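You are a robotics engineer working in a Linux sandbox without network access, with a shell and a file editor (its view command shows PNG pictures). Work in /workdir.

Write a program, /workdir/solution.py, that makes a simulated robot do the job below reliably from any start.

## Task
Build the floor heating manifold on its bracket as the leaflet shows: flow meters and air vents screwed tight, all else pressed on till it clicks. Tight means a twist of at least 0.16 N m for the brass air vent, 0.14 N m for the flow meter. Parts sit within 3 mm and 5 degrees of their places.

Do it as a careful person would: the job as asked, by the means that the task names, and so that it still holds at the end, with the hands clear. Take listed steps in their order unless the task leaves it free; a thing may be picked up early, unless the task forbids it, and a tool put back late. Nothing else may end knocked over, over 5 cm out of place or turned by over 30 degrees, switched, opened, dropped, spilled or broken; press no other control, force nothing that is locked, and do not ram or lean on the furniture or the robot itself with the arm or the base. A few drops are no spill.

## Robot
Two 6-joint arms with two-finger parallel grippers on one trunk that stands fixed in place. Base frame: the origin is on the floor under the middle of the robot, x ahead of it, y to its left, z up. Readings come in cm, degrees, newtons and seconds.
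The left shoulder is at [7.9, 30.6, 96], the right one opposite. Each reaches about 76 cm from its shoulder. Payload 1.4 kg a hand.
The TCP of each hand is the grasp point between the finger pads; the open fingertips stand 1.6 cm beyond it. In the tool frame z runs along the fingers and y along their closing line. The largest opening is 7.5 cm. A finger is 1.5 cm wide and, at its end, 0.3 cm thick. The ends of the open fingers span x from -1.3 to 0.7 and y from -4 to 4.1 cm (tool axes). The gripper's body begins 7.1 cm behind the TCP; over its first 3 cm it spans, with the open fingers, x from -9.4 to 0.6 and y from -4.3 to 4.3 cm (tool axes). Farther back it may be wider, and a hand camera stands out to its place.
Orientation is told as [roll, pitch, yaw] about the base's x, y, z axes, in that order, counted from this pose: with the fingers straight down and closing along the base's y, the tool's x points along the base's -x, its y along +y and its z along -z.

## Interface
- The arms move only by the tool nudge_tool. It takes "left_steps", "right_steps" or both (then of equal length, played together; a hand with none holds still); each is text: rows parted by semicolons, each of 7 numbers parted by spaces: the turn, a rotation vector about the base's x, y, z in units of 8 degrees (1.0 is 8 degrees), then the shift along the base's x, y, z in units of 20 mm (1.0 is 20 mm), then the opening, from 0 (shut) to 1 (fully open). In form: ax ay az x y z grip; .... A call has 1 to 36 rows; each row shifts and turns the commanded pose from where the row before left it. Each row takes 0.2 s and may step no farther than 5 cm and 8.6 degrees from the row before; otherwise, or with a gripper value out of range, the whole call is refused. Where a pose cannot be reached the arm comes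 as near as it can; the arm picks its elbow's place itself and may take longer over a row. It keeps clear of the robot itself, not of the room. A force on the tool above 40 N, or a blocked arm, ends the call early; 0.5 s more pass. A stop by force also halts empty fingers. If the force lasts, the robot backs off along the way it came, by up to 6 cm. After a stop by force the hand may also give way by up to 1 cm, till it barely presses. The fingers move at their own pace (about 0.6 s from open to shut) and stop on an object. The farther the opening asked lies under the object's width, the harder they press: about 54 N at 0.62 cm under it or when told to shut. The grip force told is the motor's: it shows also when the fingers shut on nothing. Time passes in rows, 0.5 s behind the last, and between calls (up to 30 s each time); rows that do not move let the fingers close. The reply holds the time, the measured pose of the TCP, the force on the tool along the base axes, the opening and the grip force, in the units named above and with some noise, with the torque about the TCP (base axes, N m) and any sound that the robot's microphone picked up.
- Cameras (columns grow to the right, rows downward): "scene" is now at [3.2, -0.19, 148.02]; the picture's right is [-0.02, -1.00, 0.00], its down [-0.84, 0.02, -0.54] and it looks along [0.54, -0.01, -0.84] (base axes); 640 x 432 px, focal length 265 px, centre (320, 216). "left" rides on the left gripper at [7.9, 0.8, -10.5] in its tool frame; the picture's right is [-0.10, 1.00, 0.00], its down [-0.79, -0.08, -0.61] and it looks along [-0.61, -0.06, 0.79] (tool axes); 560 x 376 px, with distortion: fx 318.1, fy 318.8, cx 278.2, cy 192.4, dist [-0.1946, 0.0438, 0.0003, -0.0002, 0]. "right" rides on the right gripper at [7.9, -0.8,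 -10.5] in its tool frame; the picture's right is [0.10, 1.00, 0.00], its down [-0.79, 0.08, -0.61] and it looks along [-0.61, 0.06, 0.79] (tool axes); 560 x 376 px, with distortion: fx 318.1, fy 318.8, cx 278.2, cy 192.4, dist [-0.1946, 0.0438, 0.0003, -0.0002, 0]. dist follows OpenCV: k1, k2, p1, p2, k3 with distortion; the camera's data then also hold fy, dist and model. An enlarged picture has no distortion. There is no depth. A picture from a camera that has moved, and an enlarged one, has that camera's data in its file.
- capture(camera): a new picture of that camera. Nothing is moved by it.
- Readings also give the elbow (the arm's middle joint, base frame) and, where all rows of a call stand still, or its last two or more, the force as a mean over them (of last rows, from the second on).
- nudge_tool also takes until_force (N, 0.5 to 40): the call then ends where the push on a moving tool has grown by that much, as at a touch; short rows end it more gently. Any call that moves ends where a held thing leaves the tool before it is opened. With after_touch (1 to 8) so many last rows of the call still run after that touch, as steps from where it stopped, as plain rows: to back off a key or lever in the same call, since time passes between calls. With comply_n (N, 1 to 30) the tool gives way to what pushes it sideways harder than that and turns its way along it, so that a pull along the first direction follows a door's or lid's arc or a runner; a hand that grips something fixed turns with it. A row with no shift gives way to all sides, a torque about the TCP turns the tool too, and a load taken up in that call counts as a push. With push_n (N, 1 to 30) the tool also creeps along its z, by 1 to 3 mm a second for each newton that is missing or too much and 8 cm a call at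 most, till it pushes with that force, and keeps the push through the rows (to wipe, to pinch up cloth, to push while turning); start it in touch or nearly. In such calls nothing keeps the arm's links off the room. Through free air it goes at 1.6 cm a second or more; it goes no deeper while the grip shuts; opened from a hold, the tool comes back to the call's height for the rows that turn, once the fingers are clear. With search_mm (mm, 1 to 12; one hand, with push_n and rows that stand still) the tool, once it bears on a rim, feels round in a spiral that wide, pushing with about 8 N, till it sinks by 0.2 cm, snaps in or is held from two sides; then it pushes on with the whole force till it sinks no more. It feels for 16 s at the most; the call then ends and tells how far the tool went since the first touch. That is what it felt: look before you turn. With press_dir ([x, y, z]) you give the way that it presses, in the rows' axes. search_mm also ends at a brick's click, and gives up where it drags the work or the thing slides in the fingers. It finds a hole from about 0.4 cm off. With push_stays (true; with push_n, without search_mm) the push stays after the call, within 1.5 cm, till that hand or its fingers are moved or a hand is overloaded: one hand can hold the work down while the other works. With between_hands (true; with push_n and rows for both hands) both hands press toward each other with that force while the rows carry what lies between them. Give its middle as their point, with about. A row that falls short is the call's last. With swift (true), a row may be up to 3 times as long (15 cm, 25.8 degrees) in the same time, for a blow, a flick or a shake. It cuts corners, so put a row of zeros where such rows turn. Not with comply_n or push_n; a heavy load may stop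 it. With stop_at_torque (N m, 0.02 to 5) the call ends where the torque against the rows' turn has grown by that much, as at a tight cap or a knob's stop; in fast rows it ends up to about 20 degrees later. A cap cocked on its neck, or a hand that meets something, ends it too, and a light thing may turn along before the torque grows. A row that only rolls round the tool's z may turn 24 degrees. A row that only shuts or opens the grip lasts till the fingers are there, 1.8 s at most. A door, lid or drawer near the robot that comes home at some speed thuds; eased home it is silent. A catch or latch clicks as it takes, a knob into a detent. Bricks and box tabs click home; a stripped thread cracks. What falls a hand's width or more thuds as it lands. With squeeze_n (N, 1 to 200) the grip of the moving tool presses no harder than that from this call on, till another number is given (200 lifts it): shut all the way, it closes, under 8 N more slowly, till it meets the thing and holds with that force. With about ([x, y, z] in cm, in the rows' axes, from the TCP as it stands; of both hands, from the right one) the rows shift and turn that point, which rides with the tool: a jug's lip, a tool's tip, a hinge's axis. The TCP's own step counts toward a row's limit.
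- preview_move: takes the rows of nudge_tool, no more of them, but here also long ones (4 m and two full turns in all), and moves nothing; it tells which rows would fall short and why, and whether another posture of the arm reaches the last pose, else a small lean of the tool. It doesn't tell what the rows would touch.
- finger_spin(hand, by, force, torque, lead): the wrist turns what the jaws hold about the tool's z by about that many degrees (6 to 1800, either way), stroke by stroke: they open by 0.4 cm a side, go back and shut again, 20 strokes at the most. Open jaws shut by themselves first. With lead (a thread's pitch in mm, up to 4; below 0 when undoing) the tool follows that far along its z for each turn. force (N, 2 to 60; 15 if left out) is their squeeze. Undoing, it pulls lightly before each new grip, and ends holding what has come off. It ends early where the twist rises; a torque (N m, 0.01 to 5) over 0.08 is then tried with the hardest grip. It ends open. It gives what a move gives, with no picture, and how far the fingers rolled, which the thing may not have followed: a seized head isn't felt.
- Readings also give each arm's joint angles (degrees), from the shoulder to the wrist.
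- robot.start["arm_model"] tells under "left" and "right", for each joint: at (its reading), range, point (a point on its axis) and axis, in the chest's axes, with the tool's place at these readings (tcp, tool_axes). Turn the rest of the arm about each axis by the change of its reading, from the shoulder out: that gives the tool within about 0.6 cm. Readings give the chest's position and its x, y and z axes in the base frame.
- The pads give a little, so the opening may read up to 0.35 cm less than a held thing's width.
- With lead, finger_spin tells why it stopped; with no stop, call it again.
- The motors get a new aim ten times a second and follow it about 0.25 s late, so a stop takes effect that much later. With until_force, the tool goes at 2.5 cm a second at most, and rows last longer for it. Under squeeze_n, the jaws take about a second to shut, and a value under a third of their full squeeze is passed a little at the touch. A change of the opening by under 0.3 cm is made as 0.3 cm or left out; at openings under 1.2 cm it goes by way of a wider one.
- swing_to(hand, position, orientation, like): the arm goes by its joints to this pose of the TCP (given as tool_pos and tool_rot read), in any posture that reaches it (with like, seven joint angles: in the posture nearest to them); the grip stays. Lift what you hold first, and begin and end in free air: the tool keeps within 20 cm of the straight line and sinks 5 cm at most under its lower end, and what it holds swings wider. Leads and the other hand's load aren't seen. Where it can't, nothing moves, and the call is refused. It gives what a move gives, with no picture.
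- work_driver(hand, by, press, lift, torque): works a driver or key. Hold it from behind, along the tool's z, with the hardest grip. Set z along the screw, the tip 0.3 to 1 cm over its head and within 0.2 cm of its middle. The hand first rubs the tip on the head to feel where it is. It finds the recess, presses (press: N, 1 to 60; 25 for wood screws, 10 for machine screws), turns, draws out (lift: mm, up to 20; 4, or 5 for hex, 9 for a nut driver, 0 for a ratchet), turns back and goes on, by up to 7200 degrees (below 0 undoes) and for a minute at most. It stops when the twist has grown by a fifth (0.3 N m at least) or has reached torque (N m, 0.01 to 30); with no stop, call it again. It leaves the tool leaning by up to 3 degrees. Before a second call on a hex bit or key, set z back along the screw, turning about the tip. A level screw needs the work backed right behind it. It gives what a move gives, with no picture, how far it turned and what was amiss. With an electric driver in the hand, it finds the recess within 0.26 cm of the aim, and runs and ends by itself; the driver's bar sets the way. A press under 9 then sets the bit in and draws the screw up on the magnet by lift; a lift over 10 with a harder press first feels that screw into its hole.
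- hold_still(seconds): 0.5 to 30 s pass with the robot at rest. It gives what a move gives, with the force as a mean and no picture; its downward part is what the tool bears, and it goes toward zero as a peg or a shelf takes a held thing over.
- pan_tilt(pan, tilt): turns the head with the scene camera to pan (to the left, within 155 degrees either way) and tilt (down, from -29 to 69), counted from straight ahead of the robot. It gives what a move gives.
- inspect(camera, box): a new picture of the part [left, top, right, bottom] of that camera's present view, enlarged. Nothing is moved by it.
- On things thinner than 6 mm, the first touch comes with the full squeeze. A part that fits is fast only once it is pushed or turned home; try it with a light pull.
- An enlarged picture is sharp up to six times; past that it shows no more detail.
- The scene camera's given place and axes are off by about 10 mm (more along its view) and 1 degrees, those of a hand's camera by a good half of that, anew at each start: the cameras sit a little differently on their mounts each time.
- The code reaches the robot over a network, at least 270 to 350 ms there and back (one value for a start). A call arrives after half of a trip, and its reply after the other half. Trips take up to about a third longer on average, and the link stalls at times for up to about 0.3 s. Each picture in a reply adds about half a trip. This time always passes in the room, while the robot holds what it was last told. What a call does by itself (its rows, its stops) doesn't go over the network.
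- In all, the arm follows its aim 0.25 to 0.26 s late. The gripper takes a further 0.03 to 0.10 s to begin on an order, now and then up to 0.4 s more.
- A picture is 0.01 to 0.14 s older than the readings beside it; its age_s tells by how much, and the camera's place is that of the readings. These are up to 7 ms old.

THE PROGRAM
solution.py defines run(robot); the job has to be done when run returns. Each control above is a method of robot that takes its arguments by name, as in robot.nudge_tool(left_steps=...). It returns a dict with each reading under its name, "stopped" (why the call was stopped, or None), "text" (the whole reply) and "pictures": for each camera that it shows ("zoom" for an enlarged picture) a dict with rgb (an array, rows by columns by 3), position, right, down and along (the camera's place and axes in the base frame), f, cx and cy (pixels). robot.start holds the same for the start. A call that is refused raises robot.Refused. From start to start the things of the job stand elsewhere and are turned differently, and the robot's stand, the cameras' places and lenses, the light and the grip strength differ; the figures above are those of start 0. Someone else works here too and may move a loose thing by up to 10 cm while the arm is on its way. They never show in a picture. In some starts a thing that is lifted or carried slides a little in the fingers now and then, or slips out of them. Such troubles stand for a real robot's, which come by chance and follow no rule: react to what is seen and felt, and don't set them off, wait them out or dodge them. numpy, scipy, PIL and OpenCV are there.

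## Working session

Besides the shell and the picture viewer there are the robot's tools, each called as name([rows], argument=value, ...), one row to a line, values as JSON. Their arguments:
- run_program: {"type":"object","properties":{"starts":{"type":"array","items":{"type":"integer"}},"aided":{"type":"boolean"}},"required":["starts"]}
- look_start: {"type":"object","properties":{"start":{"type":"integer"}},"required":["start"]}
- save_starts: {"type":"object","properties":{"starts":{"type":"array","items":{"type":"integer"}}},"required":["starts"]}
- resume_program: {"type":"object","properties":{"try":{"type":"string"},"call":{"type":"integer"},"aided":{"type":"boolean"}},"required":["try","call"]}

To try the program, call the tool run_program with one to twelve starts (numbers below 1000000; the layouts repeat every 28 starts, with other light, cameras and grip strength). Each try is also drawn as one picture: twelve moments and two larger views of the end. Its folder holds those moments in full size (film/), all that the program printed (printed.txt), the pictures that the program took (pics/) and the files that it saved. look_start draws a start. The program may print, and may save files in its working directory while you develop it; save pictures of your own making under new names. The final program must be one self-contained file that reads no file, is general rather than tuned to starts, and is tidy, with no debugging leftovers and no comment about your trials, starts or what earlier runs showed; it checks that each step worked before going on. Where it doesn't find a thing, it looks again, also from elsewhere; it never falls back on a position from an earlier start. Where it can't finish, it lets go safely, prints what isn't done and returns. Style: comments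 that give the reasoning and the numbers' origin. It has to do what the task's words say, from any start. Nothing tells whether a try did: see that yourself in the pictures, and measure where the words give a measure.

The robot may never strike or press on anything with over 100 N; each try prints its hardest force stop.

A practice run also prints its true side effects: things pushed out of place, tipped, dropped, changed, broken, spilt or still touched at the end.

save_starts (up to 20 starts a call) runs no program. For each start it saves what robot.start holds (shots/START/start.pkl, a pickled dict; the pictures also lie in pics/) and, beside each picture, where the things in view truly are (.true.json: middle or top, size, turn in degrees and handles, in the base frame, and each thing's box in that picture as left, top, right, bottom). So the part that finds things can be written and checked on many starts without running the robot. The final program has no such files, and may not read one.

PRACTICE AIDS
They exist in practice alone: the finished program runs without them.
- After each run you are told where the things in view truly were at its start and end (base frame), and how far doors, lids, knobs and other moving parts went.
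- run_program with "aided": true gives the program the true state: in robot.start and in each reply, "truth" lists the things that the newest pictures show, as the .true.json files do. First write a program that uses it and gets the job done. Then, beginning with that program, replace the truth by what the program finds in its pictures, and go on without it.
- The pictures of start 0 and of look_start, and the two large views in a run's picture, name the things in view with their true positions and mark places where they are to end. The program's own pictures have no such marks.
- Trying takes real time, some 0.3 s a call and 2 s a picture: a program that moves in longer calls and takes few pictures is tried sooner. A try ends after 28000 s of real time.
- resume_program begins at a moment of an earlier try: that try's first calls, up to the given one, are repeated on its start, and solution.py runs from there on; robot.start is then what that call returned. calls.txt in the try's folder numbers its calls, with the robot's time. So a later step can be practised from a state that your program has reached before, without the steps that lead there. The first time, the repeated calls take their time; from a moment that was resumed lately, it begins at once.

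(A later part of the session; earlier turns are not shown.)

```bash
cd /workdir; cat src/60_fitter.py
```

```text
# ---------------------------------------------------------------- taking a part and bringing it to its place

# Heights of a part's foot over its seat: from clear up it is free of everything, at rim it stands if it misses its
# hole, below throat it is surely in, and at loose it lies before it is pressed or screwed home. Then its weight in N.
Fitting = namedtuple('Fitting', 'clear rim throat loose weight', defaults=[0.0])
FITTINGS = {
    'blue bar': Fitting(2.2, 2.2, 1.55, 0.2, 5.5),
    'red bar': Fitting(2.2, 2.2, 1.55, 0.2, 5.5),
    'flow meter': Fitting(0.8, 0.8, 0.63, 0.53),
    'air vent': Fitting(0.8, 0.8, 0.63, 0.53),
    'collar': Fitting(5.2, 3.8, 3.25, 0.0),
    'valve head': Fitting(1.15, 1.15, 0.75, 0.3),
    'blue thermometer': Fitting(2.0, 2.0, 1.55, 0.4),
    'red thermometer': Fitting(2.0, 2.0, 1.55, 0.4),
}
# The grips to turn the threaded parts by: deep enough for the pads not to roll off when they slip.
THREADED = {'flow meter': [Grip(1.0, 0.55, 2.54, 28)], 'air vent': [Grip(2.1, 0.8, 3.24, 27), Grip(3.0, 0.8, 3.24, 27)]}
THREAD = 1080                                   # degrees from loose to home
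TIGHT = 0.22                                    # N m: a good third more than is asked for the vents
WRIST_FORCE = 19.0                              # N across the fingers; under much more the wrist counts as blocked

Plan = namedtuple('Plan', 'merit arm thing grip tilt take_azimuth set_azimuth end_azimuth')
Stroke = namedtuple('Stroke', 'merit arm grip tilt first last')


def sweep_from(comfort, start):
    """The azimuth up to which the hand can turn clockwise from AZIMUTHS[start], by 120 degrees at most."""
    end = start
    while end > max(0, start - 16) and comfort[end - 1] > 0.2:
        end -= 1
    return AZIMUTHS[end]


def regripped(place, plan):
    """The place, spun about the part's axis by as much as the plan turns the part."""
    return place @ flat([0, 0, 0], plan.set_azimuth - plan.take_azimuth)


class Fitter(Surveyor):
    """The skills that the job is made of."""

    def settings(self, arm, grip, things, seat):
        """The tilts at which this arm can set one of these like things into the seat, and their rows of comforts."""
        name = things[0].name
        sets = comforts(arm, seat, grip, FITTINGS[name].clear + 1.0, self.obstacles(*things) + [Thing(name, seat)]
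                        + [thing for thing in things if not thing.stands_in(seat)])
        if name not in THREADED:                # a level hand cannot press down hard enough
            sets *= np.clip((80 - TILTS[:, None]) / 20, 0.1, 1)
        return TILTS[sets.any(1)], sets[sets.any(1)]

    def plans(self, arm, grip, things, seat):
        """The ways for this arm to bring one of these like things to the seat with this grip."""
        tilts, sets = self.settings(arm, grip, things, seat)
        for thing in sorted(things, key=lambda thing: norm(thing.pose[:3, 3] - arm.chain.points[0])) if len(tilts) else ():
            takes, puts = comforts(arm, thing.pose, grip, 2.5, self.obstacles(), tilts), sets
            one_heading = thing.shape.large() or thing.stands_in(seat)
            if one_heading:
                takes = puts = np.minimum(takes, sets)
            # Among equals, take the middle of what is possible; to start a thread, leave room to turn.
            takes, puts = (c + 0.2 * cv2.GaussianBlur(c, (0, 0), 1.5) * (c > 0) for c in (takes, puts))
            plans = []
            for tilt, take, put, comfort in zip(tilts, takes, puts, sets):
                ends = np.array([sweep_from(comfort, k) for k in range(len(AZIMUTHS))])
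                put = put * (0.4 + 0.6 * np.minimum((AZIMUTHS - ends) / 75, 1) if thing.name in THREADED else 1)
                if take.any() and put.any():
                    plans.append(Plan(min(take.max(), put.max()) - 0.004 * abs(tilt - 40), arm, thing, grip, tilt,
                                      AZIMUTHS[(put if one_heading else take).argmax()], AZIMUTHS[put.argmax()],
                                      ends[put.argmax()]))
            yield from sorted(plans, key=lambda plan: -plan.merit)[:1]

    def plan(self, things, seat):
        """The first way that is comfortable, or else the best one; None if there is none."""
        best = None
        for arm in sorted(self.arms.values(), key=lambda arm: norm(things[0].pose[:3, 3] - arm.chain.points[0])):
            for plan in (plan for grip in GRIPS[things[0].name] for plan in self.plans(arm, grip, things, seat)):
                if plan.merit > 0.8:
                    return plan
                if not best or plan.merit > best.merit:
                    best = plan
        return best

    def settle(self, arm, goal, point, within=0.15):
        """Goes straight to the goal; each move scatters by a millimetre, so it tries till this point is near enough."""
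        for _ in range(4):
            arm.move(arm.straight(goal, 0.8))
            miss = carry(arm.here(), point) - carry(goal, point)
            if max(norm(miss[:2]), abs(miss[2])) < within:
                return
        if norm(miss) > 0.8:
            arm.snags.append(goal)
            raise Trouble('%s arm stays %.1f cm off its aim' % (arm.side, norm(miss)))

    def grasp(self, arm, thing, grip):
        arm.hand(0, grip.squeeze)
        self.note('  width', arm.width())
        if not -0.33 < arm.width() - grip.width < 0.25:
            raise Trouble('the fingers shut to %.1f cm on the %s' % (arm.width(), thing.name))

    def take(self, plan):
        """Closes in on a part in three steps, with a look at each, and grips it."""
        self.note('plan', plan.merit, plan.arm.side, plan.thing.name, plan.thing.pose[:2, 3], lean_of(plan.thing.pose), plan.grip[:3], *plan[4:])
        arm, thing, grip = plan.arm, plan.thing, plan.grip

        def at():
            return grip_pose(thing.pose, grip, plan.take_azimuth, plan.tilt)

        self.make_way_for(arm)
        arm.opening, arm.squeeze = opening_for(grip.width), 200
        for _ in range(3):
            noted = thing.middle()
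            self.travel(arm, self.standoff(arm, at(), thing))
            self.locate_thing(arm, *arm.look(), thing, 0.4)
            if norm(thing.middle() - noted) < 1:
                break
            if not comforts(arm, thing.pose, grip, 2.5, self.obstacles(), [plan.tilt], [plan.take_azimuth]).any():
                raise Trouble('the %s is out of this grip\'s reach now' % thing.name)
        arm.move(arm.straight(lifted(at(), 1.0), 1.5), rest=3)
        self.locate_thing(arm, *arm.look(), thing, 0.2)
        for _ in range(3):
            self.settle(arm, at(), TOE)
            view, q = arm.look(thing)
            self.locate_thing(arm, view, q, thing, 0.2)
            miss = carry(arm.pose_at(q), TOE) - carry(at(), TOE)
            if norm(miss[:2]) < 0.25 and abs(miss[2]) < 0.17:
                break
        hold = inv(arm.pose_at(q)) @ thing.pose
        self.grasp(arm, thing, grip)
        hold[1, 3] -= carry(hold @ grip.frame, grip.height * UP)[1]         # the fingers have centred it
        arm.held, arm.hold, thing.level = thing, hold, False

    def lift(self, arm):
        arm.load, arm.held.aloft = FITTINGS[arm.held.name].weight, True
        arm.move(arm.toward(lifted(arm.here(), 2.5), 1.0), rest=0)

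    def align(self, arm, seat, height):
        """Brings the held part over its seat, and looks till both the part and the hand are where they should be."""
        for _ in range(4):
            self.settle(arm, lifted(seat, height) @ inv(arm.hold), arm.hold[:3, 3])
            view, q = arm.look()
            self.check_hold(arm, view, q)
            self.locate_hand(arm, view, q)
            off = gap(arm.here() @ arm.hold, lifted(seat, height))
            self.note('  off', off)
            if norm(off[:2]) < 0.15 and abs(off[2]) < 0.3 and norm(off[3:5]) < 1.2:
                break

    def lower(self, arm, seat, height):
        arm.follow(arm.straight(lifted(seat, height) @ inv(arm.hold), 0.4))

    def gauge(self, arm, seat):
        """How far the held part is off its seat, while it touches there."""
        view, q = arm.look()
        self.check_hold(arm, view, q)
        seen = self.see_hand(arm, view, q, give=0.2)
        off = gap((seen[0] if seen else arm.here()) @ arm.hold, seat)
        self.note('  gauge', off, 'by joints', gap(arm.here() @ arm.hold, seat)[:3], arm.force())
        return off

    def felt(self, arm, seat):
        """The seat moved sideways to where the joints feel the part in its hole: aimed there, nothing jams."""
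        return pose(np.r_[gap(arm.here() @ arm.hold, seat)[:2], 0]) @ seat

    def sink(self, arm, seat, aim):
        """Lowers the held part into its hole, aiming so far beside it. If it bears on the rim, it is led round a
        spiral. Gives the seat as felt, or None if it did not go in."""
        fitting = FITTINGS[arm.held.name]
        aimed = pose(aim) @ lifted(seat, fitting.throat - 0.1)
        self.lower(arm, aimed, 0)
        for radii in ([], 0.1 + 0.017 * np.arange(30)):
            spots = [rot([0, 0, 36 * k]) @ [radius, 0, 0] for k, radius in enumerate(radii)] + [np.zeros(3)]
            arm.follow([arm.within_reach(pose(spot) @ aimed @ inv(arm.hold)) for spot in spots], push=(0, 0, -2))
            off = self.gauge(arm, seat)
            if off[2] < fitting.throat and norm(off[:2]) < 0.45:
                for height in (fitting.loose + 0.6, fitting.loose - 0.1)[fitting.throat < fitting.loose + 0.8:]:
                    self.lower(arm, self.felt(arm, seat), height)
                return self.felt(arm, seat)

    def enter(self, arm, seat):
        """Brings the held part into its hole from above. The camera is least sure of its distance, so after a miss
        the part is lifted and aimed a little nearer or farther."""
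        for shift in (0, -0.15, 0.15, -0.3, 0.3, 0):
            aim = shift * unit(arm.pose_at(arm.goal)[:3, 2] * [1, 1, 0])
            self.align(arm, pose(aim) @ seat, FITTINGS[arm.held.name].rim + 0.45)
            felt = self.sink(arm, seat, aim)
            if felt is not None:
                return felt
        raise Trouble('the %s does not go in' % arm.held.name)

    def holds(self, arm, seat, height):
        """Whether the part stays down when the hand rises by 7 mm, which pulls with about 5 N."""
        self.lower(arm, seat, height + 0.7)
        stays = self.gauge(arm, seat)[2] < height + 0.25
        if stays:
            self.lower(arm, seat, height)
        return stays

    def start_thread(self, arm, seat, felt, angle):
        """Turns the part that lies in its hole while pushing lightly, till its thread has caught."""
        loose = FITTINGS[arm.held.name].loose
        for _ in range(3):
            turned = [felt @ flat([0, 0, loose - 0.1], a) for a in np.arange(0, angle - 1, -7.5)]
            arm.follow([arm.within_reach(T @ inv(arm.hold)) for T in turned], push=(0, 0, -4))
            if self.holds(arm, felt @ flat([0, 0, 0], angle), loose):
                arm.held.caught, arm.held.turned = True, -angle
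                return
            arm.move([arm.within_reach(lifted(T, 0.9) @ inv(arm.hold)) for T in turned[::-1]])
            felt = self.enter(arm, seat)
        raise Trouble('the thread of the %s does not catch' % arm.held.name)

    def push_for(self, arm, force):
        """A push of this size, as nearly downward as the weak wrist can bear: the rest goes along the fingers."""
        fingers = arm.chain.forward(arm.goal)[:3, 2]
        lean = max(0.0, np.arccos(-fingers[2]) - np.arcsin(WRIST_FORCE / max(force, WRIST_FORCE)))
        return force * (np.sin(lean) * unit(fingers * [1, 1, 0]) - np.cos(lean) * UP)

    def press(self, arm, seat):
        """Pushes the held part harder and harder till it clicks, but stays under the robot's force stop of 40 N.
        It is wriggled meanwhile, so that neither it nor the joints stick."""
        arm.load, home = 0.0, lifted(seat, FITTINGS[arm.held.name].loose - 0.1)
        twist = 0 if arm.held.shape.large() else 3.5
        wriggle = [arm.within_reach(nudged(home, np.r_[0, 0, 0, turn]) @ inv(arm.hold)) for turn in
                   ((1, 0, twist), (0, 1, 0), (-1, 0, -twist), (0, -1, 0), (0, 0, 0))]
        for force in range(0, 55, 5):
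            arm.follow(wriggle if force > 5 else wriggle[-1:], push=self.push_for(arm, force), rest=1)
            self.note('  push', force, gap(arm.here() @ arm.hold, seat)[:3], arm.force(), arm.heard)
            if arm.clicked() or norm(arm.force()) > 32:
                break
        arm.follow(wriggle[-1:])
        if not (arm.clicked() or self.holds(arm, seat, 0.0)):
            self.lower(arm, home, 0)
            raise Trouble('the %s does not click' % arm.held.name)
        arm.held.caught = True

    def release(self, arm, opening):
        thing, arm.held, arm.load = arm.held, None, 0.0
        arm.hand(opening)
        arm.move(arm.toward(lifted(arm.pose_at(arm.goal), 0.8), 1.0), rest=0)
        arm.move(arm.toward(self.standoff(arm, arm.pose_at(arm.goal), thing)), rest=3)

    def put(self, arm, T):
        """Sets the held part down at pose T, where it need not enter anything, and lets go."""
        thing = arm.held
        self.lift(arm)
        self.travel(arm, lifted(T, 2.5) @ inv(arm.hold))
        self.align(arm, T, 1.2)
        self.lower(arm, T, -0.1)
        thing.pose, thing.aloft = T if thing.shape.large() else spun(T), False
        self.release(arm, opening_for(arm.width()))
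        self.locate_thing(arm, *arm.look(), thing, 0.6)

    def in_place(self, arm, thing):
        """Whether this hand's camera sees a thing at the bracket at its noted pose."""
        view, q = arm.look()
        self.locate_hand(arm, view, q)
        T = arm.pose_at(q)
        _, fit = refit(view, T @ arm.mount, thing.shape, thing.pose, [0.1, 0.1, 0.3, 0.5, 0.5, 0], self.covers(arm, T, thing))
        self.note('  inspect', thing.name, fit.support, fit.count, fit.x)
        return fit.support > 0.4 and norm(fit.x[:3]) < 0.3

    def inspect(self, arm, thing):
        """Makes sure of a mounted part: from where the hand has let go of it, or else from elsewhere."""
        if not (arm and self.in_place(arm, thing)):
            arm = self.go_to_see(thing)
            if not (arm and self.in_place(arm, thing)):
                thing.caught = False
                raise Trouble('the %s is not in its place' % thing.name)

    # ---- threads: the wrist cannot roll about an upright axis this far out, so the whole hand swings round the part

    def arc(self, arm, foot, grip, tilt, first, last):
        return [arm.within_reach(grip_pose(foot, grip, azimuth, tilt))
                for azimuth in np.linspace(first, last, int(abs(last - first) / 8) + 2)[1:]]

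    def best_stroke(self, thing, foot, handy):
        """The grip that allows the widest swing; the arm that is already there counts a little more."""
        strokes = []
        for arm, grip in product(self.arms.values(), THREADED[thing.name]):
            for tilt, comfort in zip(TILTS, comforts(arm, foot, grip, 0.8, self.obstacles(), looking=False)):
                for k in np.flatnonzero(comfort > 0.2):
                    last = sweep_from(comfort, k)
                    least = comfort[(AZIMUTHS >= last) & (AZIMUTHS <= AZIMUTHS[k])].min()
                    merit = (AZIMUTHS[k] - last) * (1 + least) * (1.2 if arm is handy else 1) - 0.3 * abs(tilt - 45)
                    strokes.append(Stroke(merit, arm, grip, tilt, AZIMUTHS[k], last))
        stroke = max(strokes, key=lambda stroke: stroke.merit, default=None)
        if not stroke or stroke.first - stroke.last < 20:
            raise Trouble('no hand can turn the %s' % thing.name)
        return stroke

    def turn(self, thing, foot, stroke, last, **options):
        """Grips a part, swings round it to the azimuth last and lets go. Gives the azimuth reached, and whether
        the twist stopped the swing."""
        _, arm, grip, tilt, first, _ = stroke
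        self.settle(arm, grip_pose(foot, grip, first, tilt), TOE, 0.25)
        self.grasp(arm, thing, grip)
        stopped = False
        try:
            arm.follow(self.arc(arm, foot, grip, tilt, first, last), **options)
        except Trouble as trouble:
            if 'torque' not in str(trouble):
                raise
            stopped = True
        reached = np.degrees(np.arctan2(*(inv(foot) @ arm.here())[1::-1, 2]))
        self.note('  turned', first - reached, stopped, arm.twist(foot[:3, 3]), arm.width())
        arm.hand(opening_for(grip.width))
        return reached, stopped

    def screw(self, thing, seat, handy):
        """Turns a started thread home, till the twist stops stroke after stroke. Gives the arm that did it."""
        foot = lifted(seat, FITTINGS[thing.name].loose / 2)
        _, arm, grip, tilt, first, last = stroke = self.best_stroke(thing, foot, handy)
        self.note('  stroke', arm.side, grip[0], tilt, first, last)
        self.make_way_for(arm)
        arm.opening = opening_for(grip.width)
        middle = (first + last) / 2
        self.travel(arm, self.standoff(arm, grip_pose(foot, grip, middle, tilt), thing))
        self.locate_hand(arm, *arm.look())
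        arm.move(arm.straight(grip_pose(lifted(foot, 0.8), grip, middle, tilt), 1.5))
        self.locate_hand(arm, *arm.look())
        arm.move(self.arc(arm, lifted(foot, 0.8), grip, tilt, middle, first))
        self.locate_hand(arm, *arm.look())
        # The joints' friction can feign a stop. So one that comes before the thread's end must recur five times.
        stops, limit = 0, thing.turned + 1.5 * THREAD
        while stops < (2 if thing.turned > THREAD - 40 else 5):
            if thing.turned > limit:
                raise Trouble('the %s does not get tight' % thing.name)
            reached, stopped = self.turn(thing, foot, stroke, last, stop_at_torque=TIGHT)
            stops = stops + 1 if stopped else 0
            thing.turned += first - reached
            arm.move(self.arc(arm, foot, grip, tilt, reached, first), rest=0)
        # A stop lets the hand recoil, which may ease the thread. So the last stroke is a plain one: its squeeze
        # lets the pads slip at about 0.35 N m, twice what is asked and still gentle.
        reached, _ = self.turn(thing, foot, stroke, max(last, first - 35))
        arm.move(self.arc(arm, foot, grip, tilt, reached, middle), rest=0)
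        self.release(arm, opening_for(grip.width))
        return arm
```

```bash
cd /workdir; cat src/45_plan.py src/28_find.py; cat devx.py lib.py
```

```text
# ---------------------------------------------------------------- choosing how to hold the hand, and ways through the room

TOE = np.array([0.5, 0.0, 1.6])                 # the fingertips' lowest corner when the hand is tilted
PAD = np.array([0.0, 0.0, 1.0])                 # the middle of the pads' ends
ENDWISE = [rot([0, -90, 0]) @ rot([0, 0, way]) for way in (-90, 90)]    # frames with their y along a part's axis

# A way to hold a part: a point of the tool goes so high over its foot and so far past its axis. Then the part's
# width there, and the squeeze in N (200 is the gripper's full force, which push fits need).
Grip = namedtuple('Grip', 'height past width squeeze point frame', defaults=[200, TOE, np.eye(4)])
GRIPS = {
    'blue bar': [Grip(BODY + 0.7, 0.2, 2.66)],  # by the middle boss, above its hexagon: the body is out of reach
    'red bar': [Grip(BODY + 0.15, 0.2, 2.56)],
    'flow meter': [Grip(1.15, 0.3, 2.54, 28), Grip(3.0, 0.5, 1.6, 20), Grip(4.3, 0.5, 1.6, 20)],
    'air vent': [Grip(2.1, 0.5, 3.24, 27), Grip(3.2, 0.4, 3.24, 27)],
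    'collar': [Grip(0.3, 0.3, 3.3)],
    'valve head': [Grip(1.8, 0.6, 4.0), Grip(3.0, 0.5, 4.0)],
    'blue thermometer': [Grip(2.25, 0.15, 4.0)],
    'red thermometer': [Grip(2.25, 0.15, 4.0)],
}


def pinches(*stations, length=None):
    """Gentle grips from any side at these (height, width), and from end to end if the part's length is given."""
    grips = [Grip(height, 0, width, 20, PAD) for height, width in stations]
    return grips + [Grip(0, 0, length, 20, PAD, pose([0, 0, length / 2], R)) for R in ENDWISE if length]


# A bar on its side can be shifted by its body, between the middle port and the next one toward the heavy nut.
BY_BODY = [Grip(0, 0, BODY, 200, np.array([0, 0, 1.3]), pose([0, 2.75, BODY / 2], R)) for R in ENDWISE]
# For a part that has fallen over: the grips to pick it up by, and the leans at which it can be laid down again.
# It rests at 0 or 90 degrees, or on two of its rims; from 100 it drops to 90 without toppling.
FALLEN = {
    'blue bar': (GRIPS['blue bar'] + BY_BODY, (0, -90, 90)),
    'red bar': (GRIPS['red bar'] + BY_BODY, (0, -90, 90)),
    'flow meter': (pinches((1.7, 2.54), (4.2, 1.6), length=6.4), (98,)),
    'air vent': (pinches((2.7, 3.24), (3.9, 3.24), length=5.8), (90, 100)),
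    'collar': (pinches((0.7, 3.3), (1.1, 3.3), length=1.8), (0, 90, 100)),
    'valve head': (pinches((2.2, 4.0), (3.6, 4.0), length=5.4), (0, 90, 100)),
    'blue thermometer': (pinches((2.2, 4.0), (2.8, 4.0)), (48, 90, 100)),
    'red thermometer': (pinches((2.2, 4.0), (2.8, 4.0)), (48, 90, 100)),
}
SPARE = 1.4                                     # the fingers open this much wider than the part
TILTS, AZIMUTHS = np.arange(20, 91, 5), np.arange(-120, 121, 7.5)


class Thing:
    """Something on the table."""

    def __init__(self, name, T, level=False, shape=None):
        self.name, self.pose, self.shape = name, T, shape or SHAPES[name]
        self.level = level                      # it stands upright at a height that is known
        self.aloft = False                      # it has been lifted, and not yet set down or into a hole
        self.caught = False                     # its thread has caught, or it has clicked
        self.turned = 0.0                       # the degrees by which the fingers have screwed it in
        self.fixed = False                      # it is known to stay where it is

    def middle(self):
        return self.shape.middle(self.pose)

    def stands_in(self, seat):
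        return norm((self.pose - seat)[:2, 3]) < 1 and -1 < (self.pose - seat)[2, 3] < 6 and lean_of(self.pose) < 25


def chain_of(*corners, step=0.8):
    """Points along the lines from each corner to the next."""
    corners = np.array(corners, float)
    return np.vstack([np.linspace(a, b, int(norm(b - a) / step) + 2) for a, b in zip(corners, corners[1:])])


def hand_points(arm, width):
    """Points on the hand in the tool's frame: those of the fingers' ends, and those of all the rest."""
    finger = np.vstack([chain_of((0.58, 0, -7), (0.58, 0, 1.6), (-0.6, 0, 1.6), (-2.05, 0, 0), (-4.1, 0.2, -2.3), step=0.5),
                        chain_of((0.58, 0.22, 1.6), (0.58, 0.7, -1.2), (0.6, 2.25, -5), (0.6, 2.25, -7), step=0.5),
                        chain_of((-4.1, 0.4, -2.3), (-7, 0.6, -4), (-9.4, 0.6, -4.6), (-9.4, 2.2, -7))]) + [0, width / 2, 0]
    fingers = np.vstack([finger, finger * [1, -1, 1]])
    ends = (fingers[:, 0] > -3) & (fingers[:, 2] > -4)
    # The camera is a cube of 2.2 cm on a stalk; it is kept clear both where it is said to be and where it seems to be.
    cube = list(product((-1.2, 0, 1.2), (-1.2, 0, 1.2), (-2.3, -1.1, 0.1)))
    body = [chain_of((x, -4.5, z), (x, 4.5, z), step=1.5) for x in (0.7, -9.4) for z in (-7, -10)]
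    body += [chain_of((0, 0, -11), (8, 0, -11))] + [carry(mount, cube) for mount in (arm.mount, camera_mount(arm.side))]
    return fingers[ends], np.vstack([fingers[~ends], *body])


def room(points, things, far=3.0):
    """How far these points stay from the things, if that is less than far."""
    least = far
    for thing in things:
        local, (low, high) = carry(inv(thing.pose), points), thing.shape.bounds()
        near = np.all((local > low - least) & (local < high + least), axis=1) if least > 0 else []
        if np.any(near):
            least = min(least, thing.shape.distance(local[near]).min())
    return least


def wrist_room(arm, T, things):
    """The same for the motors of the gripper and the wrist and for the forearm's end, taken as balls of 4 cm radius."""
    P, points, _ = arm.chain.frames(arm.joints_for(T, 1))
    elbow, hinge, motor = carry(T @ inv(P), points[2:5])
    wrist = carry(T @ inv(arm.chain.tool), arm.chain.wrist)
    middles = [wrist + 4.5 * T[:3, 2], wrist, wrist + 1.5 * (motor - wrist), hinge, hinge + 8 * unit(elbow - hinge)]
    return room(np.array(middles), things, 7) - 4


def grip_pose(foot, grip, azimuth, tilt):
    """The tool's pose on a part with this foot; the azimuth counts from the part's x."""
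    R, way = attitude(azimuth, tilt), [np.copysign(1, tilt), 1, 1]     # tilted backward, the heel takes the toe's part
    return foot @ grip.frame @ pose(rot([0, 0, azimuth]) @ (np.array([grip.past, 0, grip.height]) * way) - R @ (grip.point * way), R)


def opening_for(width):
    return min(width + SPARE, OPENING)


def ease(arm, T):
    """The least angle by which the joints stay within their useful ranges at this pose."""
    q = arm.joints_for(T, 1)
    limits = arm.chain.limits.copy()
    limits[2, 0] = STRAIGHT + 19                # a straighter arm falls short of its readings
    limits[4] = 10, 170                         # beyond these, the wrist's pitch and roll axes nearly line up
    return float(np.minimum(q - limits[:, 0], limits[:, 1] - q).min())


def comforts(arm, foot, grip, rise, things, tilts=TILTS, azimuths=AZIMUTHS, looking=True):
    """For each tilt and azimuth, how well the hand can hold a part with this foot, and up to rise above it:
    1 with all the margins wished for, and 0 if not at all."""
    fingers, body = hand_points(arm, opening_for(grip.width))
    sight = chain_of(arm.mount[:3, 3], TOE, step=1.5)[:-2]
    things = [thing for thing in things if room(foot[None, :3, 3], [thing], 28) < 28]
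    # The toe is meant to come close to what the part stands on, or to the body of a bar.
    lowered = [Thing(thing.name, thing.pose @ pose(-0.4 * UP) if thing.pose is foot else lifted(thing.pose, -0.4))
               for thing in things]
    table = np.zeros((len(tilts), len(azimuths)))
    for i, j in np.ndindex(table.shape):
        T = grip_pose(foot, grip, azimuths[j], tilts[i])
        least = (carry(T, body)[:, 2].min() - TABLE - 0.3) / 1.5
        if least > 0:
            least = min(least, ease(arm, lifted(T, rise)) / 20)
        if least > 0:
            least = min(least, ease(arm, T) / 20, (room(carry(T, body), things) - 0.3) / 1.5)
        if least > 0:
            least = min(least, (room(carry(T, fingers), lowered) - 0.2) / 0.4)
        if least > 0:
            least = min(least, (wrist_room(arm, T, things) - 0.3) / 1.5)
        if least > 0 and looking:
            least = min(least, max(0.15, 0.3 + room(carry(T, sight), things)))
        snagged = least > 0 and any(norm(gap(T, snag) / [4, 4, 4, 12, 12, 12]) < 1 for snag in arm.snags)
        table[i, j] = np.clip(least, 0, 1) * (0.3 if snagged else 1)
    return table


# ---------------------------------------------------------------- finding things by their colours and edges

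def colour_maps(view, cast):
    """How much each pixel looks like each colour, from 0 to 1. cast is what neutral grey looks like to the camera."""
    def above(value, softness):
        return 1 / (1 + np.exp(np.clip(-value / softness, -30, 30)))

    logs = np.log((view.smooth + 4) / (cast / cast.mean()).astype(np.float32))
    red, green, blue = logs.transpose(2, 0, 1)
    chroma, light = logs.max(2) - logs.min(2), logs.max(2)
    around = cv2.medianBlur(np.clip(40 * light, 0, 255).astype(np.uint8), 91) / np.float32(40)
    bright = light - np.median(light)
    # In these logarithms the table is greener, and wood yellower, than white or grey parts by about 0.1.
    neutral = above(0.3 - chroma, 0.05) * above(blue - green + 0.04, 0.025)
    yellow = above(green - blue - 0.5, 0.08) + above(green - blue - 0.15, 0.04) * above(bright - 0.55, 0.06)    # or glare
    return {'red': above(red - np.maximum(green, blue) - 0.5, 0.08),
            'blue': above(blue - red - 0.6, 0.07) * above(blue - green - 0.25, 0.05),
            'brass': np.minimum(yellow, 1) * above(red - green + 0.08, 0.04) * above(0.5 - red + green, 0.06),
            'green': above(green - red - 0.04, 0.02) * above(green - blue - 0.02, 0.02),
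            'wood': above(red - blue - 0.1, 0.05) * above(0.6 - chroma, 0.08),
            'white': np.maximum(neutral * above(bright + 0.35, 0.1), above(0.3 - chroma, 0.05) * above(bright - 0.5, 0.1)),
            'grey': neutral * above(bright + 0.8, 0.1),
            'black': above(around - light - 0.4, 0.15) * above(0.55 - chroma, 0.08) * above(red - green + 0.1, 0.04)}


def refit(view, camera, shape, T, sigma, covers=()):
    """Fits the shape's edges to the picture from pose T on; gives the new pose and the fit."""
    middle = shape.middle(T)
    fit = Fit([Sight(view, shape, lambda x: inv(camera) @ nudged(T, x, middle), covers)], np.maximum(sigma, 1e-3))
    return nudged(T, fit.x, middle), fit


def attitudes(shape):
    """Rotations for all the ways in which a bar or a turned part may lie, close enough for a fit to start from."""
    if shape.large():
        return [rot([0, 0, yaw]) @ rot([0, roll, 0]) for yaw in range(-30, 151, 4) for roll in range(-135, 136, 45)]
    return [rot([0, 0, yaw]) @ rot([0, lean, 0]) for lean in range(0, 181, 18)
            for yaw in np.linspace(0, 360, max(1, round(20 * np.sin(np.radians(lean)))), endpoint=False)]


def spun(T):
    """A turned part's pose, spun about its axis: x points ahead if it stands upright, and else as far down as can be."""
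    yaw, lean = np.degrees(np.arctan2(T[1, 2], T[0, 2])), lean_of(T)
    return pose(T[:3, 3], rot([0, 0, yaw]) @ rot([0, lean, 0]) @ rot([0, 0, -yaw if lean < 20 else 0]))


def centred(shape, R, point):
    """The pose of a shape turned by R, with its heart at this point."""
    return pose(point, R) @ pose(-shape.heart())


def lattice(xs, ys):
    return np.array([(x, y, 0.0) for x, y in product(xs, ys)])


class Shot:
    """A view with its camera's true pose, and what it shows apart from the things that are known."""

    def __init__(self, view, camera, cast, fingers=()):
        self.view, self.camera, self.to_camera, self.fingers = view, camera, inv(camera), list(fingers)
        self.colours, self.grain = colour_maps(view, cast), view.grain(2.0)
        self.fresh = np.ones((view.height, view.width), np.float32)
        self.explain([])

    def explain(self, things, masked=True):
        """Takes these things as known: they hide what is behind them. If masked, nothing is sought in front of them
        either, but on the slabs."""
        self.covers = [(thing.shape, self.to_camera @ thing.pose, -0.05) for thing in self.fingers + things]
        free = np.ones((self.view.height, self.view.width), np.float32)
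        for shape, in_camera, _ in self.covers if masked else ():
            for corners in (carry(in_camera, corners) for corners in shape.corners[shape.slab:]):
                if corners[:, 2].min() > 2:
                    cv2.fillConvexPoly(free, cv2.convexHull(self.view.project(corners).round().astype(np.int32)), 0)
        self.free = cv2.erode(free, np.ones((5, 5)), borderValue=0)
        return self

    def discount(self, earlier):
        """Nothing new lies where an earlier shot of the same view showed the same, with no thing known there."""
        change = np.abs(np.log((self.view.smooth + 10) / (earlier.view.smooth + 10))).max(2)
        self.fresh = np.maximum(cv2.dilate(np.clip(change / 0.15 - 1, 0, 1), np.ones((5, 5))), 1 - earlier.free)

    def margin(self, point):
        """How many pixels within the picture a point is."""
        pixel = self.view.project(carry(self.to_camera, point))
        return min(*pixel, *([self.view.width, self.view.height] - pixel))

    def bare(self, points):
        """For each point on the table, how much the picture shows the table's own green there."""
        pixels = self.pixels(np.eye(4), points, np.zeros((1, 3)))
        return (self.view.sample(self.colours['green'], pixels) * self.view.sample(self.free, pixels))[0]

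    def colour_at(self, points):
        """The middling colour at those of these points that are in sight, if they are enough."""
        seen = carry(self.to_camera, points)
        pixels = self.view.project(seen)[None]
        keep = (self.view.sample(self.free, pixels)[0] > 0.5) & (seen[:, 2] > 2)
        return np.median(self.view.sample(self.view.smooth, pixels)[0][keep], axis=0) if keep.sum() > 20 else None

    def pixels(self, T, points, shifts):
        seen = carry(self.to_camera @ T, points).astype(np.float32)
        return self.view.project(seen + (shifts @ self.camera[:3, :3]).astype(np.float32)[:, None])

    def mean(self, values, pixels):
        """The mean over those pixels that count; it falls off where these are under half of all."""
        free = self.view.sample(self.free, pixels)
        return (values * free).sum(1) / np.maximum(free.sum(1), 0.5 * free.shape[1])

    def tint(self, shape, T, shifts=np.zeros((1, 3))):
        """How well the picture's colours fit the shape at pose T, for each of these shifts of it."""
        def share(colour, points):
            pixels = self.pixels(T, points, shifts)
            return self.mean(self.view.sample(self.colours[colour], pixels) * self.view.sample(self.fresh, pixels), pixels)

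        eye, score = carry(inv(T), self.camera[:3, 3] - shifts.mean(0)), np.ones(len(shifts))
        for colour, spots in shape.spots.items():
            points, normals = np.array(spots)[:, :3], np.array(spots)[:, 3:]
            facing = np.einsum('ij,ij->i', normals, unit(eye - points)) > 0.3
            facing[facing] = ~shape.hides((points + 0.05 * normals)[facing], eye)
            least = 0.0 if colour == shape.colour() else 0.25       # only the main colour is a must
            score *= least + (1 - least) * share(colour, points[facing]) if facing.any() else 3 * least
        # A small part's main colour must end at its outline, which tells it from larger patches of that colour.
        if not shape.large():
            axes = np.linalg.svd((eye - shape.middle())[None])[2][1:]
            ways = np.array([[np.cos(a), np.sin(a)] for a in np.arange(12) * np.pi / 6]) @ axes
            score *= 1 - share(shape.colour(), shape.hull()[np.argmax(ways @ shape.hull().T, 1)] + 0.6 * ways)
        return np.sqrt(score)

    def outline(self, shape, T, shifts):
        """The same for the picture's edges."""
        amid = self.to_camera @ pose(shifts.mean(0)) @ T
        trace = Trace(self.view, shape, amid, spacing=15 if shape.large() else 7)
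        if not len(trace):
            return np.zeros(len(shifts))
        pixels, (nx, ny) = self.pixels(T, trace.points, shifts), trace.normals(amid).T
        along = np.c_[nx * nx - ny * ny, 2 * nx * ny] * (trace.votes / trace.votes.mean())[:, None]
        return np.maximum(self.mean(np.einsum('ijk,jk->ij', self.view.sample(self.grain, pixels), along), pixels), 0)

    def guesses(self, shape, rests, shifts):
        """The peaks, as (score, pose), of colours and edges over these poses of a shape and these shifts of them."""
        for rest in rests if len(shifts) else ():
            tints = self.tint(shape, rest, shifts)
            some = shifts[tints > 0.3]
            scores = tints[tints > 0.3] * self.outline(shape, rest, some) if len(some) else []
            while max(scores, default=0) > 0.05:
                best = some[np.argmax(scores)]
                yield scores.max(), pose(best) @ rest
                scores[np.linalg.norm(some - best, axis=1) < 2.5] = 0

    def sweep(self, shape, rests):
        """Guesses all over the table, tile by tile, wherever the shape's main colour is near."""
        pitch, tile = (0.5, 40) if shape.large() else (0.3, 15)
        patches = cv2.blur(self.colours[shape.colour()] * self.free * self.fresh, (7, 7)) > 0.5
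        far = cv2.distanceTransform((~patches).astype(np.uint8), cv2.DIST_L2, 3)
        reach = np.linalg.norm(np.array(shape.spots[shape.colour()])[:, :3] - shape.heart(), axis=1).mean() + 0.3
        for x, y in product(*(np.arange(low, high, tile) for low, high in zip(*REACH))):
            shifts = lattice(np.arange(x, x + tile, pitch), np.arange(y, y + tile, pitch))
            hearts = carry(self.to_camera, carry(rests[0], shape.heart()) + shifts)
            pixels = self.view.project(hearts)
            near = self.view.sample(far, pixels[None])[0] * hearts[:, 2] / self.view.focal[0] < reach
            yield from self.guesses(shape, rests, shifts[near & self.view.inside(pixels)])

    def judge(self, shape, T, sigma):
        """Fits a shape from pose T on. Gives how well edges and colours then agree, from 0 to 1, and the pose."""
        T, fit = refit(self.view, self.camera, shape, T, sigma, self.covers)
        return fit.support * self.tint(shape, T)[0], T

    def best(self, shape, guesses, count, sigma, alike=2):
        """Judges so many of the best guesses, with so many directions alike in place; gives (merit, pose), best first."""
        chosen = []
        for _, T in sorted(guesses, key=lambda guess: -guess[0]):
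            close = [P for P in chosen if norm(shape.middle(P) - shape.middle(T)) < 2]
            if len(chosen) < count and len(close) < alike and all(P[:3, 2] @ T[:3, 2] < 0.85 for P in close):
                chosen.append(T)
        return sorted((self.judge(shape, T, sigma) for T in chosen), key=lambda found: -found[0])
import pickle,time,os,sys,json
np.set_printoptions(precision=2,suppress=True,linewidth=200)
NAMES={'red flow bar':'red bar','blue return bar':'blue bar','flow meter':'flow meter','red locking collar':'collar','brass air vent':'air vent','white valve head':'valve head','red thermometer':'red thermometer','blue thermometer':'blue thermometer'}
def said(t): return [l for l in t.split('\n') if l and not l.startswith(('left_','right_','chest','head','time','stops so','hardest press','left joints allow','right joints allow'))]
class Proxy:
    def __init__(s,robot,n=0): s.rb=robot;s.n=n;s.start=robot.start;s.Refused=robot.Refused;s.truth=[];s.t=0
    def __getattr__(s,k):
        if k.startswith('__') or k=='rb': raise AttributeError(k)
        def f(**kw):
            s.n+=1;r=getattr(s.rb,k)(**kw)
            if 'truth' in r and k in('capture','inspect'): s.truth=r['truth']
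            s.t=r.get('time',s.t)
            if k=='nudge_tool' and said(r['text']):
                print('   [%d] SAID'%s.n,said(r['text']))
                if any(w in r['text'] for w in('out of reach','limit at','blocked','leant')): print('[%d 0] state'%s.n,*[(x,r[x]) for x in r if x.startswith([y for y in kw if y.endswith('steps')][0][:4]) and x[-4:] in('gles','_pos','orce')])
            return r
        return f
    def __getstate__(s): return dict(n=s.n,t=s.t,truth=[])
LOG=open('log.txt','a',buffering=1) if os.path.basename(os.getcwd())!='workdir' or __name__!='lib' else None
_print=print
def print(*w,**k): _print(*w,**k,file=LOG)
def say(*w): print(*w);_print(*w)
def _note(self,*w): print('[%d %.0f]'%(self.robot.n,self.robot.t),*[round(float(x),2) if isinstance(x,(float,np.floating)) else x for x in w])
Cell.note=_note
def _ns():
    import types;m=types.ModuleType('devns');m.__dict__.update(globals());sys.modules['devns']=m
    for v in list(globals().values()):
        if isinstance(v,type) and v.__module__ in('<run_path>','devns','__main__'): v.__module__='devns'
class _P(pickle.Pickler):
    def persistent_id(s,o):
        if isinstance(o,np.ndarray) and o.nbytes>100000:
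            import hashlib;k='blob_%s.npy'%hashlib.md5(np.ascontiguousarray(o).tobytes()).hexdigest()[:12]
            if not os.path.exists(k): np.save(k,o.astype(np.float16) if o.dtype==np.float32 else o)
            return k
def save(c,tag):
    for s in getattr(c,'first_shots',None) or (): s.colours=s.grain=s.fresh=s.view.rgb=None
    _ns();_P(open('ck_%s.pkl'%tag,'wb')).dump(c);print('CHECKPOINT',tag,c.robot.n)
def restore(robot,path):
    _ns();u=pickle.Unpickler.__new__(_U);u.__init__(open('/workdir/runs/'+path,'rb'));u.dir=os.path.dirname('/workdir/runs/'+path)
    c=u.load();c.robot.__dict__.update(rb=robot,start=robot.start,Refused=robot.Refused);return c
class _U(pickle.Unpickler):
    def persistent_load(s,k):
        a=np.load(s.dir+'/'+k);return a.astype(np.float32) if a.dtype==np.float16 else a
def show(a,tag):
    r=a.reply;k=a.side;T=a.here()
    print('[%d %.0f]'%(a.robot.n,r['time']),tag,'err',gap(T,a.pose_at(a.goal)),'p',T[:3,3],'F',a.force(),r[k+'_torque'],r[k+'_gripper_width'],r[k+'_finger_force'])
def truth(c,name,near=None):
    ts=[t for t in c.robot.truth if NAMES.get(t['name'])==name]
    if near is not None: ts=sorted(ts,key=lambda t:norm(np.array(t['centre'])-near))[:1]
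    print('   TRUTH',name,*['%s yaw %s tilt %s z %s;'%(t['centre'],t['yaw'],t['tilt'],t['foot_top_z']) for t in ts])
def hzoom(c,arm,P,k=3):
    v=arm.robot.start['pictures'][arm.side] if 0 else None
    p=carry(inv(arm.here()@arm.mount),P);u,w=278+300*p[0]/p[2],192+300*p[1]/p[2];a,b=280/k,188/k
    u=np.clip(u,a,560-a);w=np.clip(w,b,376-b)
    return c.robot.inspect(camera=arm.side,box=[int(u-a),int(w-b),int(u+a),int(w+b)])
def up(T,h): return nudged(T,[0,0,h,0,0,0])
def err(a,goal,tag=''):
    T=a.here();print('[%d %.0f]'%(a.robot.n,a.reply['time']),tag,'off',gap(T,goal),'F',a.force(),a.reply[a.side+'_torque'],a.width(),'bias',a.bias)

LOOKS=[];SENDS=[]
_see=Cell.see_hand
def _see_hand(self,arm,view,q,give=0.0):
    r=_see(self,arm,view,q,give)
    LOOKS.append(dict(call=self.robot.n,side=arm.side,q=q,way=arm.way.copy(),aim=arm.aim.copy(),trail=list(getattr(arm,'trail',[]))[-6:],load=arm.load,give=give,seen=r,T=arm.pose_at(q),mount=arm.mount,width=arm.width(),
        held=arm.held and (arm.held.name,arm.hold.copy()),force=arm.force(),things=[(t.name,t.pose.copy(),t.fixed) for t in self.things if t is not arm.held],truth=self.robot.truth))
    return r
Cell.see_hand=_see_hand
_send=Arm.send
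def _send2(self,aims,rest=0,**o):
    try: _send(self,aims,rest,**o)
    finally:
        self.trail=(getattr(self,'trail',[])+[self.joints()])[-8:];r=self.reply;k=self.side
        SENDS.append(dict(call=self.robot.n,side=k,aims=np.array(aims),rest=rest,aim=self.aim.copy(),goal=self.goal.copy(),q=self.joints(),raw=r[k+'_joint angles'],bias=self.bias.copy(),way=self.way.copy(),pos=r[k+'_tool_pos'],rot=r[k+'_tool_rot'],force=self.force(),width=self.width(),t=r['time'],opt=o,caller=[f.name for f in __import__('traceback').extract_stack()[-6:-1]],held=self.held and self.held.name))
Arm.send=_send2
def dump(): pickle.dump(LOOKS,open('looks.pkl','wb'));pickle.dump(SENDS,open('sends.pkl','wb'))
def tr(c,name,near):
    ts=sorted([t for t in c.robot.truth if NAMES.get(t['name'])==name],key=lambda t:norm(np.array(t['centre'])-near))[:1]
    return ' '.join('%s t%s z%s'%(t['centre'][:2],t['tilt'],t['foot_top_z'][0]) for t in ts)
class Seq:
    def __init__(s,v): s.v=list(v)
    def __truediv__(s,o): return s.v.pop(0)/o
def emulate_drop(c,arm,goal,rng,tumble=None):
    """lets go early in the travel, the hand tipped a little so that the part tumbles"""
    path=c.route(arm,goal);k=min(int(rng.integers(3,9)),len(path)-2);path=path[:k+2]
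    tumble=rng.choice([0,15,30,45]) if tumble is None else tumble
    if arm.held.shape.large(): tumble=min(tumble,15)
    ax=unit(np.r_[rng.normal(size=2),0])
    for sgn in (1,-1,0):
        try:
            p2=[arm.within_reach(nudged(lifted(arm.pose_at(q),1.0*abs(sgn)*min(i/k,1)),np.r_[0,0,0,sgn*tumble*ax*min(i/k,1)])) for i,q in enumerate(path)]
            if sgn==0 or all(c.clearance(arm,arm.pose_at(q))>0.3 for q in p2[1:]): break
        except Trouble: pass
    w=min(arm.width()+2,7.5);name=arm.held.name
    aims=[q+arm.bias for q in p2]
    n=0;T=arm.chain.forward(arm.aim);ops=[]
    for i,a in enumerate(aims):
        st=gap(arm.chain.forward(a),T);T=arm.chain.forward(a);ops+=[0 if i<k-1 else w]*(int(max(norm(st[:3])/4.9,norm(st[3:])/8.5))+1)
    print('EMULATED DROP',name,'from',(arm.pose_at(p2[k])@arm.hold)[:3,3],'tumble',sgn*tumble)
    arm.opening=Seq(ops+[w]*9);arm.goal=p2[-1]
    try: arm.send(aims,rest=3)
    except Trouble as t: print('   (',t,')')
    arm.load=0.0;arm.opening=w
    arm.hand(0,arm.squeeze)
    raise Trouble('%s arm stopped: the held thing left the tool (emulated)'%arm.side)
def run(robot):
    try: go(robot)
    finally: dump()
import glob,pickle,time,json,sys
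for f in sorted(glob.glob('/workdir/src/[0-8]*.py')): exec(compile(open(f).read(),f,'exec'))
from util import pic,load
cv2.setNumThreads(1)
from PIL import Image
np.set_printoptions(precision=2,suppress=True,linewidth=200)
_c=open('/workdir/cal.py').read();exec(_c[_c.index('def overlay'):])
def pics(folder,kind=''): return sorted(glob.glob(f'/workdir/runs/{folder}/pics/*{kind}.png'))
def start(st): return pickle.load(open(f'/workdir/shots/{st}/start.pkl','rb'))
from pk import picmap
def ck(run,tag):
    import types
    m=types.ModuleType('devns');m.__dict__.update(globals())
    class Proxy: pass
    m.Proxy=Proxy;sys.modules['devns']=m
    class U(pickle.Unpickler):
        def persistent_load(s,k):
            a=np.load(f'/workdir/runs/{run}/'+k);return a.astype(np.float32) if a.dtype==np.float16 else a
    return U(open(f'/workdir/runs/{run}/ck_{tag}.pkl','rb')).load()
def shot(run,call): return View(load(picmap(run)[call]))
def draw(view,items,scale=2,flip=True):
    """items: (shape, in_camera, covers, colour)"""
    return overlay(view,[(Trace(view,s,T,cv).pixels(T),col) for s,T,cv,col in items],scale,flip=flip)
```

```bash
cd /workdir; cat exp.py; cat tmp/exp_inject.py; ls runs/056_start72 runs/056_start72/pics | head -60; head -40 runs/056_start72/log.txt; cat pk.py; ls runs | tail -40
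```

```text
_do=Job.do_step
def _do_step(self,name,where,seat):
    i=[k for k,s in enumerate(self.steps) if s[2] is seat][0]
    print('=== STEP',i,name,where);t0=self.robot.t
    ok=_do(self,name,where,seat)
    print('DONE' if ok else 'FAILED',i,name,'%.0f s'%(self.robot.t-t0),tr(self,name,seat[:3,3]))
    save(self,str(i));return ok
Job.do_step=_do_step
_prep=Job.prepare
def _prepare(self): _prep(self);save(self,'prep')
Job.prepare=_prepare
def go(robot):
    c=Job(Proxy(robot));left=c.build();say('LEFT',[s[:2] for s in left],'t',c.robot.t)
RNG=[None];ARMED=[False];SEEN=set();RATE=0.3
_travel=Cell.travel
def _travel2(self,arm,goal,rest=3):
    if ARMED[0] and arm.held:
        ARMED[0]=False;emulate_drop(self,arm,goal,RNG[0],RNG[0].choice([0,15,30]))
    _travel(self,arm,goal,rest)
Cell.travel=_travel2
_survey=Surveyor.survey
def _survey2(self,wanted=None):
    _survey(self,wanted)
    if wanted:
        print('   TRUTH',wanted,[(t['centre'],t['tilt']) for t in self.robot.truth if NAMES.get(t['name'])==wanted],'KNOWN',[(t.middle(),round(lean_of(t.pose))) for t in self.named(wanted) if not t.level],'missing',[n for n in KIT if self.missing(n)])
Surveyor.survey=_survey2
_do2=Job.do_step
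def _do_step2(self,name,where,seat):
    if (name,where) not in SEEN: SEEN.add((name,where));ARMED[0]=RNG[0].random()<RATE
    return _do2(self,name,where,seat)
Job.do_step=_do_step2
def go(robot):
    c=Job(Proxy(robot));c.prepare();RNG[0]=np.random.default_rng(int(abs(c.things[-1].pose[0,3])*1000))
    left=c.steps
    for stage in STAGES:
        for name in stage*ROUNDS:
            for step in [s for s in left if s[0]==name]:
                if name=='collar' and any(s[0]=='flow meter' and s[1].split()[0]==step[1].split()[0] for s in left): continue
                if not c.do_step(*step): break
                left=[o for o in left if o is not step]
        if any('bar' in s[0] for s in left): break
    c.free_hands();say('LEFT',[s[:2] for s in left],'t',c.robot.t)
runs/056_start72:
blob_1c1cf41944fb.npy
blob_300ea8a15b2d.npy
blob_4fe79cd7dce8.npy
blob_53383603f0fb.npy
blob_69d99b84aeab.npy
blob_82ff8d043bfb.npy
blob_8843dbdca2bb.npy
blob_97222e07dca0.npy
blob_a0287ac3a8c0.npy
blob_b85f8f7b2aae.npy
blob_c3695c5e5a13.npy
blob_dc3a873b06b2.npy
calls.txt
ck_0.pkl
ck_1.pkl
ck_prep.pkl
film
film.png
log.txt
looks.pkl
pics
printed.txt
sends.pkl
solution.py

runs/056_start72/pics:
000_left.json
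000_left.png
000_right.json
000_right.png
000_scene.json
000_scene.png
005_scene.json
005_scene.png
006_zoom.json
006_zoom.png
007_zoom.json
007_zoom.png
010_left.json
010_left.png
012_left.json
012_left.png
015_left.json
015_left.png
019_right.json
019_right.png
022_right.json
022_right.png
025_right.json
025_right.png
028_zoom.json
028_zoom.png
029_zoom.json
029_zoom.png
030_zoom.json
030_zoom.png
033_left.json
033_left.png
035_left.json
[0 0] mount 0.95 [-0.08 -0.34  0.52  0.44 -0.38 -0.52]
[1 4] mount 0.93 [ 0.37 -0.14  0.92 -0.03 -0.13 -0.09]
[5 8] bracket [np.float64(0.897870603633778), np.float64(0.21935123544613697), np.float64(0.17106453526567755)]
[8 15]   hand 0.5 926 [ 1.58  2.59  0.37  2.99 -3.95 -7.56]
[10 18]   hand 0.49 833 [-0.   -0.13 -0.28 -0.08  0.44 -0.1 ]
[12 22]   hand 0.54 580 [ 0.32 -0.17  0.33  0.51  0.   -0.32]
[15 33]   hand 0.78 902 [ 0.85 -0.41 -0.66 -2.84  2.43 -0.8 ]
[17 36]   hand 0.75 841 [ 0.05  0.2  -0.03 -0.07  0.57  0.2 ]
[19 40]   hand 0.77 644 [ 0.07 -0.05  0.   -0.11  0.21  0.11]
[23 46] found blue bar 0.67 [56.73 28.66] 99.6
[23 46] found red bar 0.7 [55.39 36.55] 99.6
[23 46] found block 0.79 [ 60.05 -29.24] -10.91
[23 46] found blue thermometer 0.87 [ 52.74 -33.93] -0.0
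[23 46] found red thermometer 0.87 [ 55.02 -22.16] -0.0
[23 46] found valve head 0.73 [ 43.17 -19.83] -0.0
[23 46] found valve head 0.73 [ 42.34 -29.39] -0.0
[23 46] found valve head 0.72 [ 42.82 -35.64] 0.0
[23 46] found air vent 0.77 [ 59.12 -35.16] -0.0
[23 46] found air vent 0.65 [ 61.41 -23.42] 0.0
[23 46] found collar 0.88 [44.67  7.67] 0.0
[23 46] found collar 0.87 [45.06 -2.29] -0.0
[23 46] found collar 0.85 [41.5  -9.48] 0.0
[23 46] found flow meter 0.74 [ 66.19 -30.45] 0.0
[23 46] found flow meter 0.69 [ 67.3  -24.55] -0.0
[23 46] found flow meter 0.67 [ 65.08 -36.35] -0.0
CHECKPOINT prep 23
=== STEP 0 blue bar front rail
[23 46] plan 1.18 left blue bar [56.73 28.66] 0.0 (3.9000000000000004, 0.2, 2.66) 40 -45.0 -45.0 -90.0
[25 74]   thing blue bar 0.85 430 [ 1.18  1.36 -0.   -0.03 -0.01 -2.09]
[27 77]   thing blue bar 0.84 468 [ 0.02  0.07  0.   -0.03 -0.04 -0.27]
[29 80]   thing blue bar 0.84 510 [ 0.    0.14  0.   -0.04 -0.05  0.09]
[31 83]   thing blue bar 0.85 429 [-0.01  0.02  0.   -0.02 -0.04 -0.01]
[32 85]   width 2.62
[37 99]   held 0.82 0.84  [-0.03 -0.01  0.03  0.62  0.   -0.32]
[37 99]   hand 0.48 620 [ 0.23 -0.07  0.05 -0.05  0.07 -0.17]
[37 99]   off [ 0.1  -0.06  0.05 -0.54  0.27 -0.21]
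[40 104]   held 0.51 0.77 SLID [-0.04  0.01  0.03  1.15 -1.98 -0.33]
[40 104]   hand 0.65 653 [ 0.13 -1.32  0.1   0.83 -0.41  1.98]
[40 104]   gauge [ 0.48 -1.62  2.02 -1.88 -1.41  1.53] by joints [ 0.24 -0.36  1.94] [-2.49  3.39  7.36]
[42 112]   held 0.47 0.81 SLID [ 0.01 -0.   -0.02 -0.3  -4.87  2.22]
"""pk.py run_folder cols scale call... : montage of the pictures taken by these calls (hand pictures turned upright)"""
import sys,glob,re,numpy as np,cv2
from PIL import Image
def picmap(run):
    calls=[int(l.split()[0]) for l in open(f'/workdir/runs/{run}/calls.txt') if re.search(r' (capture|inspect)\b',l)]
    files=[f for f in sorted(glob.glob(f'/workdir/runs/{run}/pics/*.png'),key=lambda f:int(f.split('/')[-1].split('_')[0])) if not f.split('/')[-1].startswith('000')]
    return dict(zip(calls[-len(files):],files))
if __name__=='__main__':
    run,cols,scale=sys.argv[1],int(sys.argv[2]),float(sys.argv[3]);m=picmap(run);ims=[]
    for a in sys.argv[4:]:
        r=run
        if ':' in a: r,a=a.split(':');m=picmap(r)
        f=m[int(a)];im=np.array(Image.open(f).convert('RGB'))
        if 'left' in f or 'right' in f: im=im[::-1,::-1]
        im=cv2.resize(np.clip(im*1.25,0,255).astype(np.uint8),None,fx=scale,fy=scale,interpolation=cv2.INTER_AREA if scale<1 else cv2.INTER_CUBIC)
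        cv2.putText(im,a,(4,16),0,.55,(255,255,0),2);ims.append(im)
    h=max(i.shape[0] for i in ims);w=max(i.shape[1] for i in ims)
    M=np.zeros((h*((len(ims)+cols-1)//cols),w*cols,3),np.uint8)
    for k,i in enumerate(ims): M[k//cols*h:k//cols*h+i.shape[0],k%cols*w:k%cols*w+i.shape[1]]=i
    Image.fromarray(M).save('/workdir/tmp/m.png')
045_start9
046_start0
047_start57
047_start58
047_start59
047_start60
047_start61
047_start62
047_start63
047_start64
047_start65
047_start66
047_start67
047_start68
048_start67
049_start63
049_start65
049_start67
049_start68
050_start63
051_start56
051_start60
051_start63
051_start69
051_start70
051_start71
051_start72
051_start73
051_start85
051_start86
051_start87
051_start88
052_start73
053_start73
054_start73
055_start73
056_start56
056_start60
056_start72
056_start73
```

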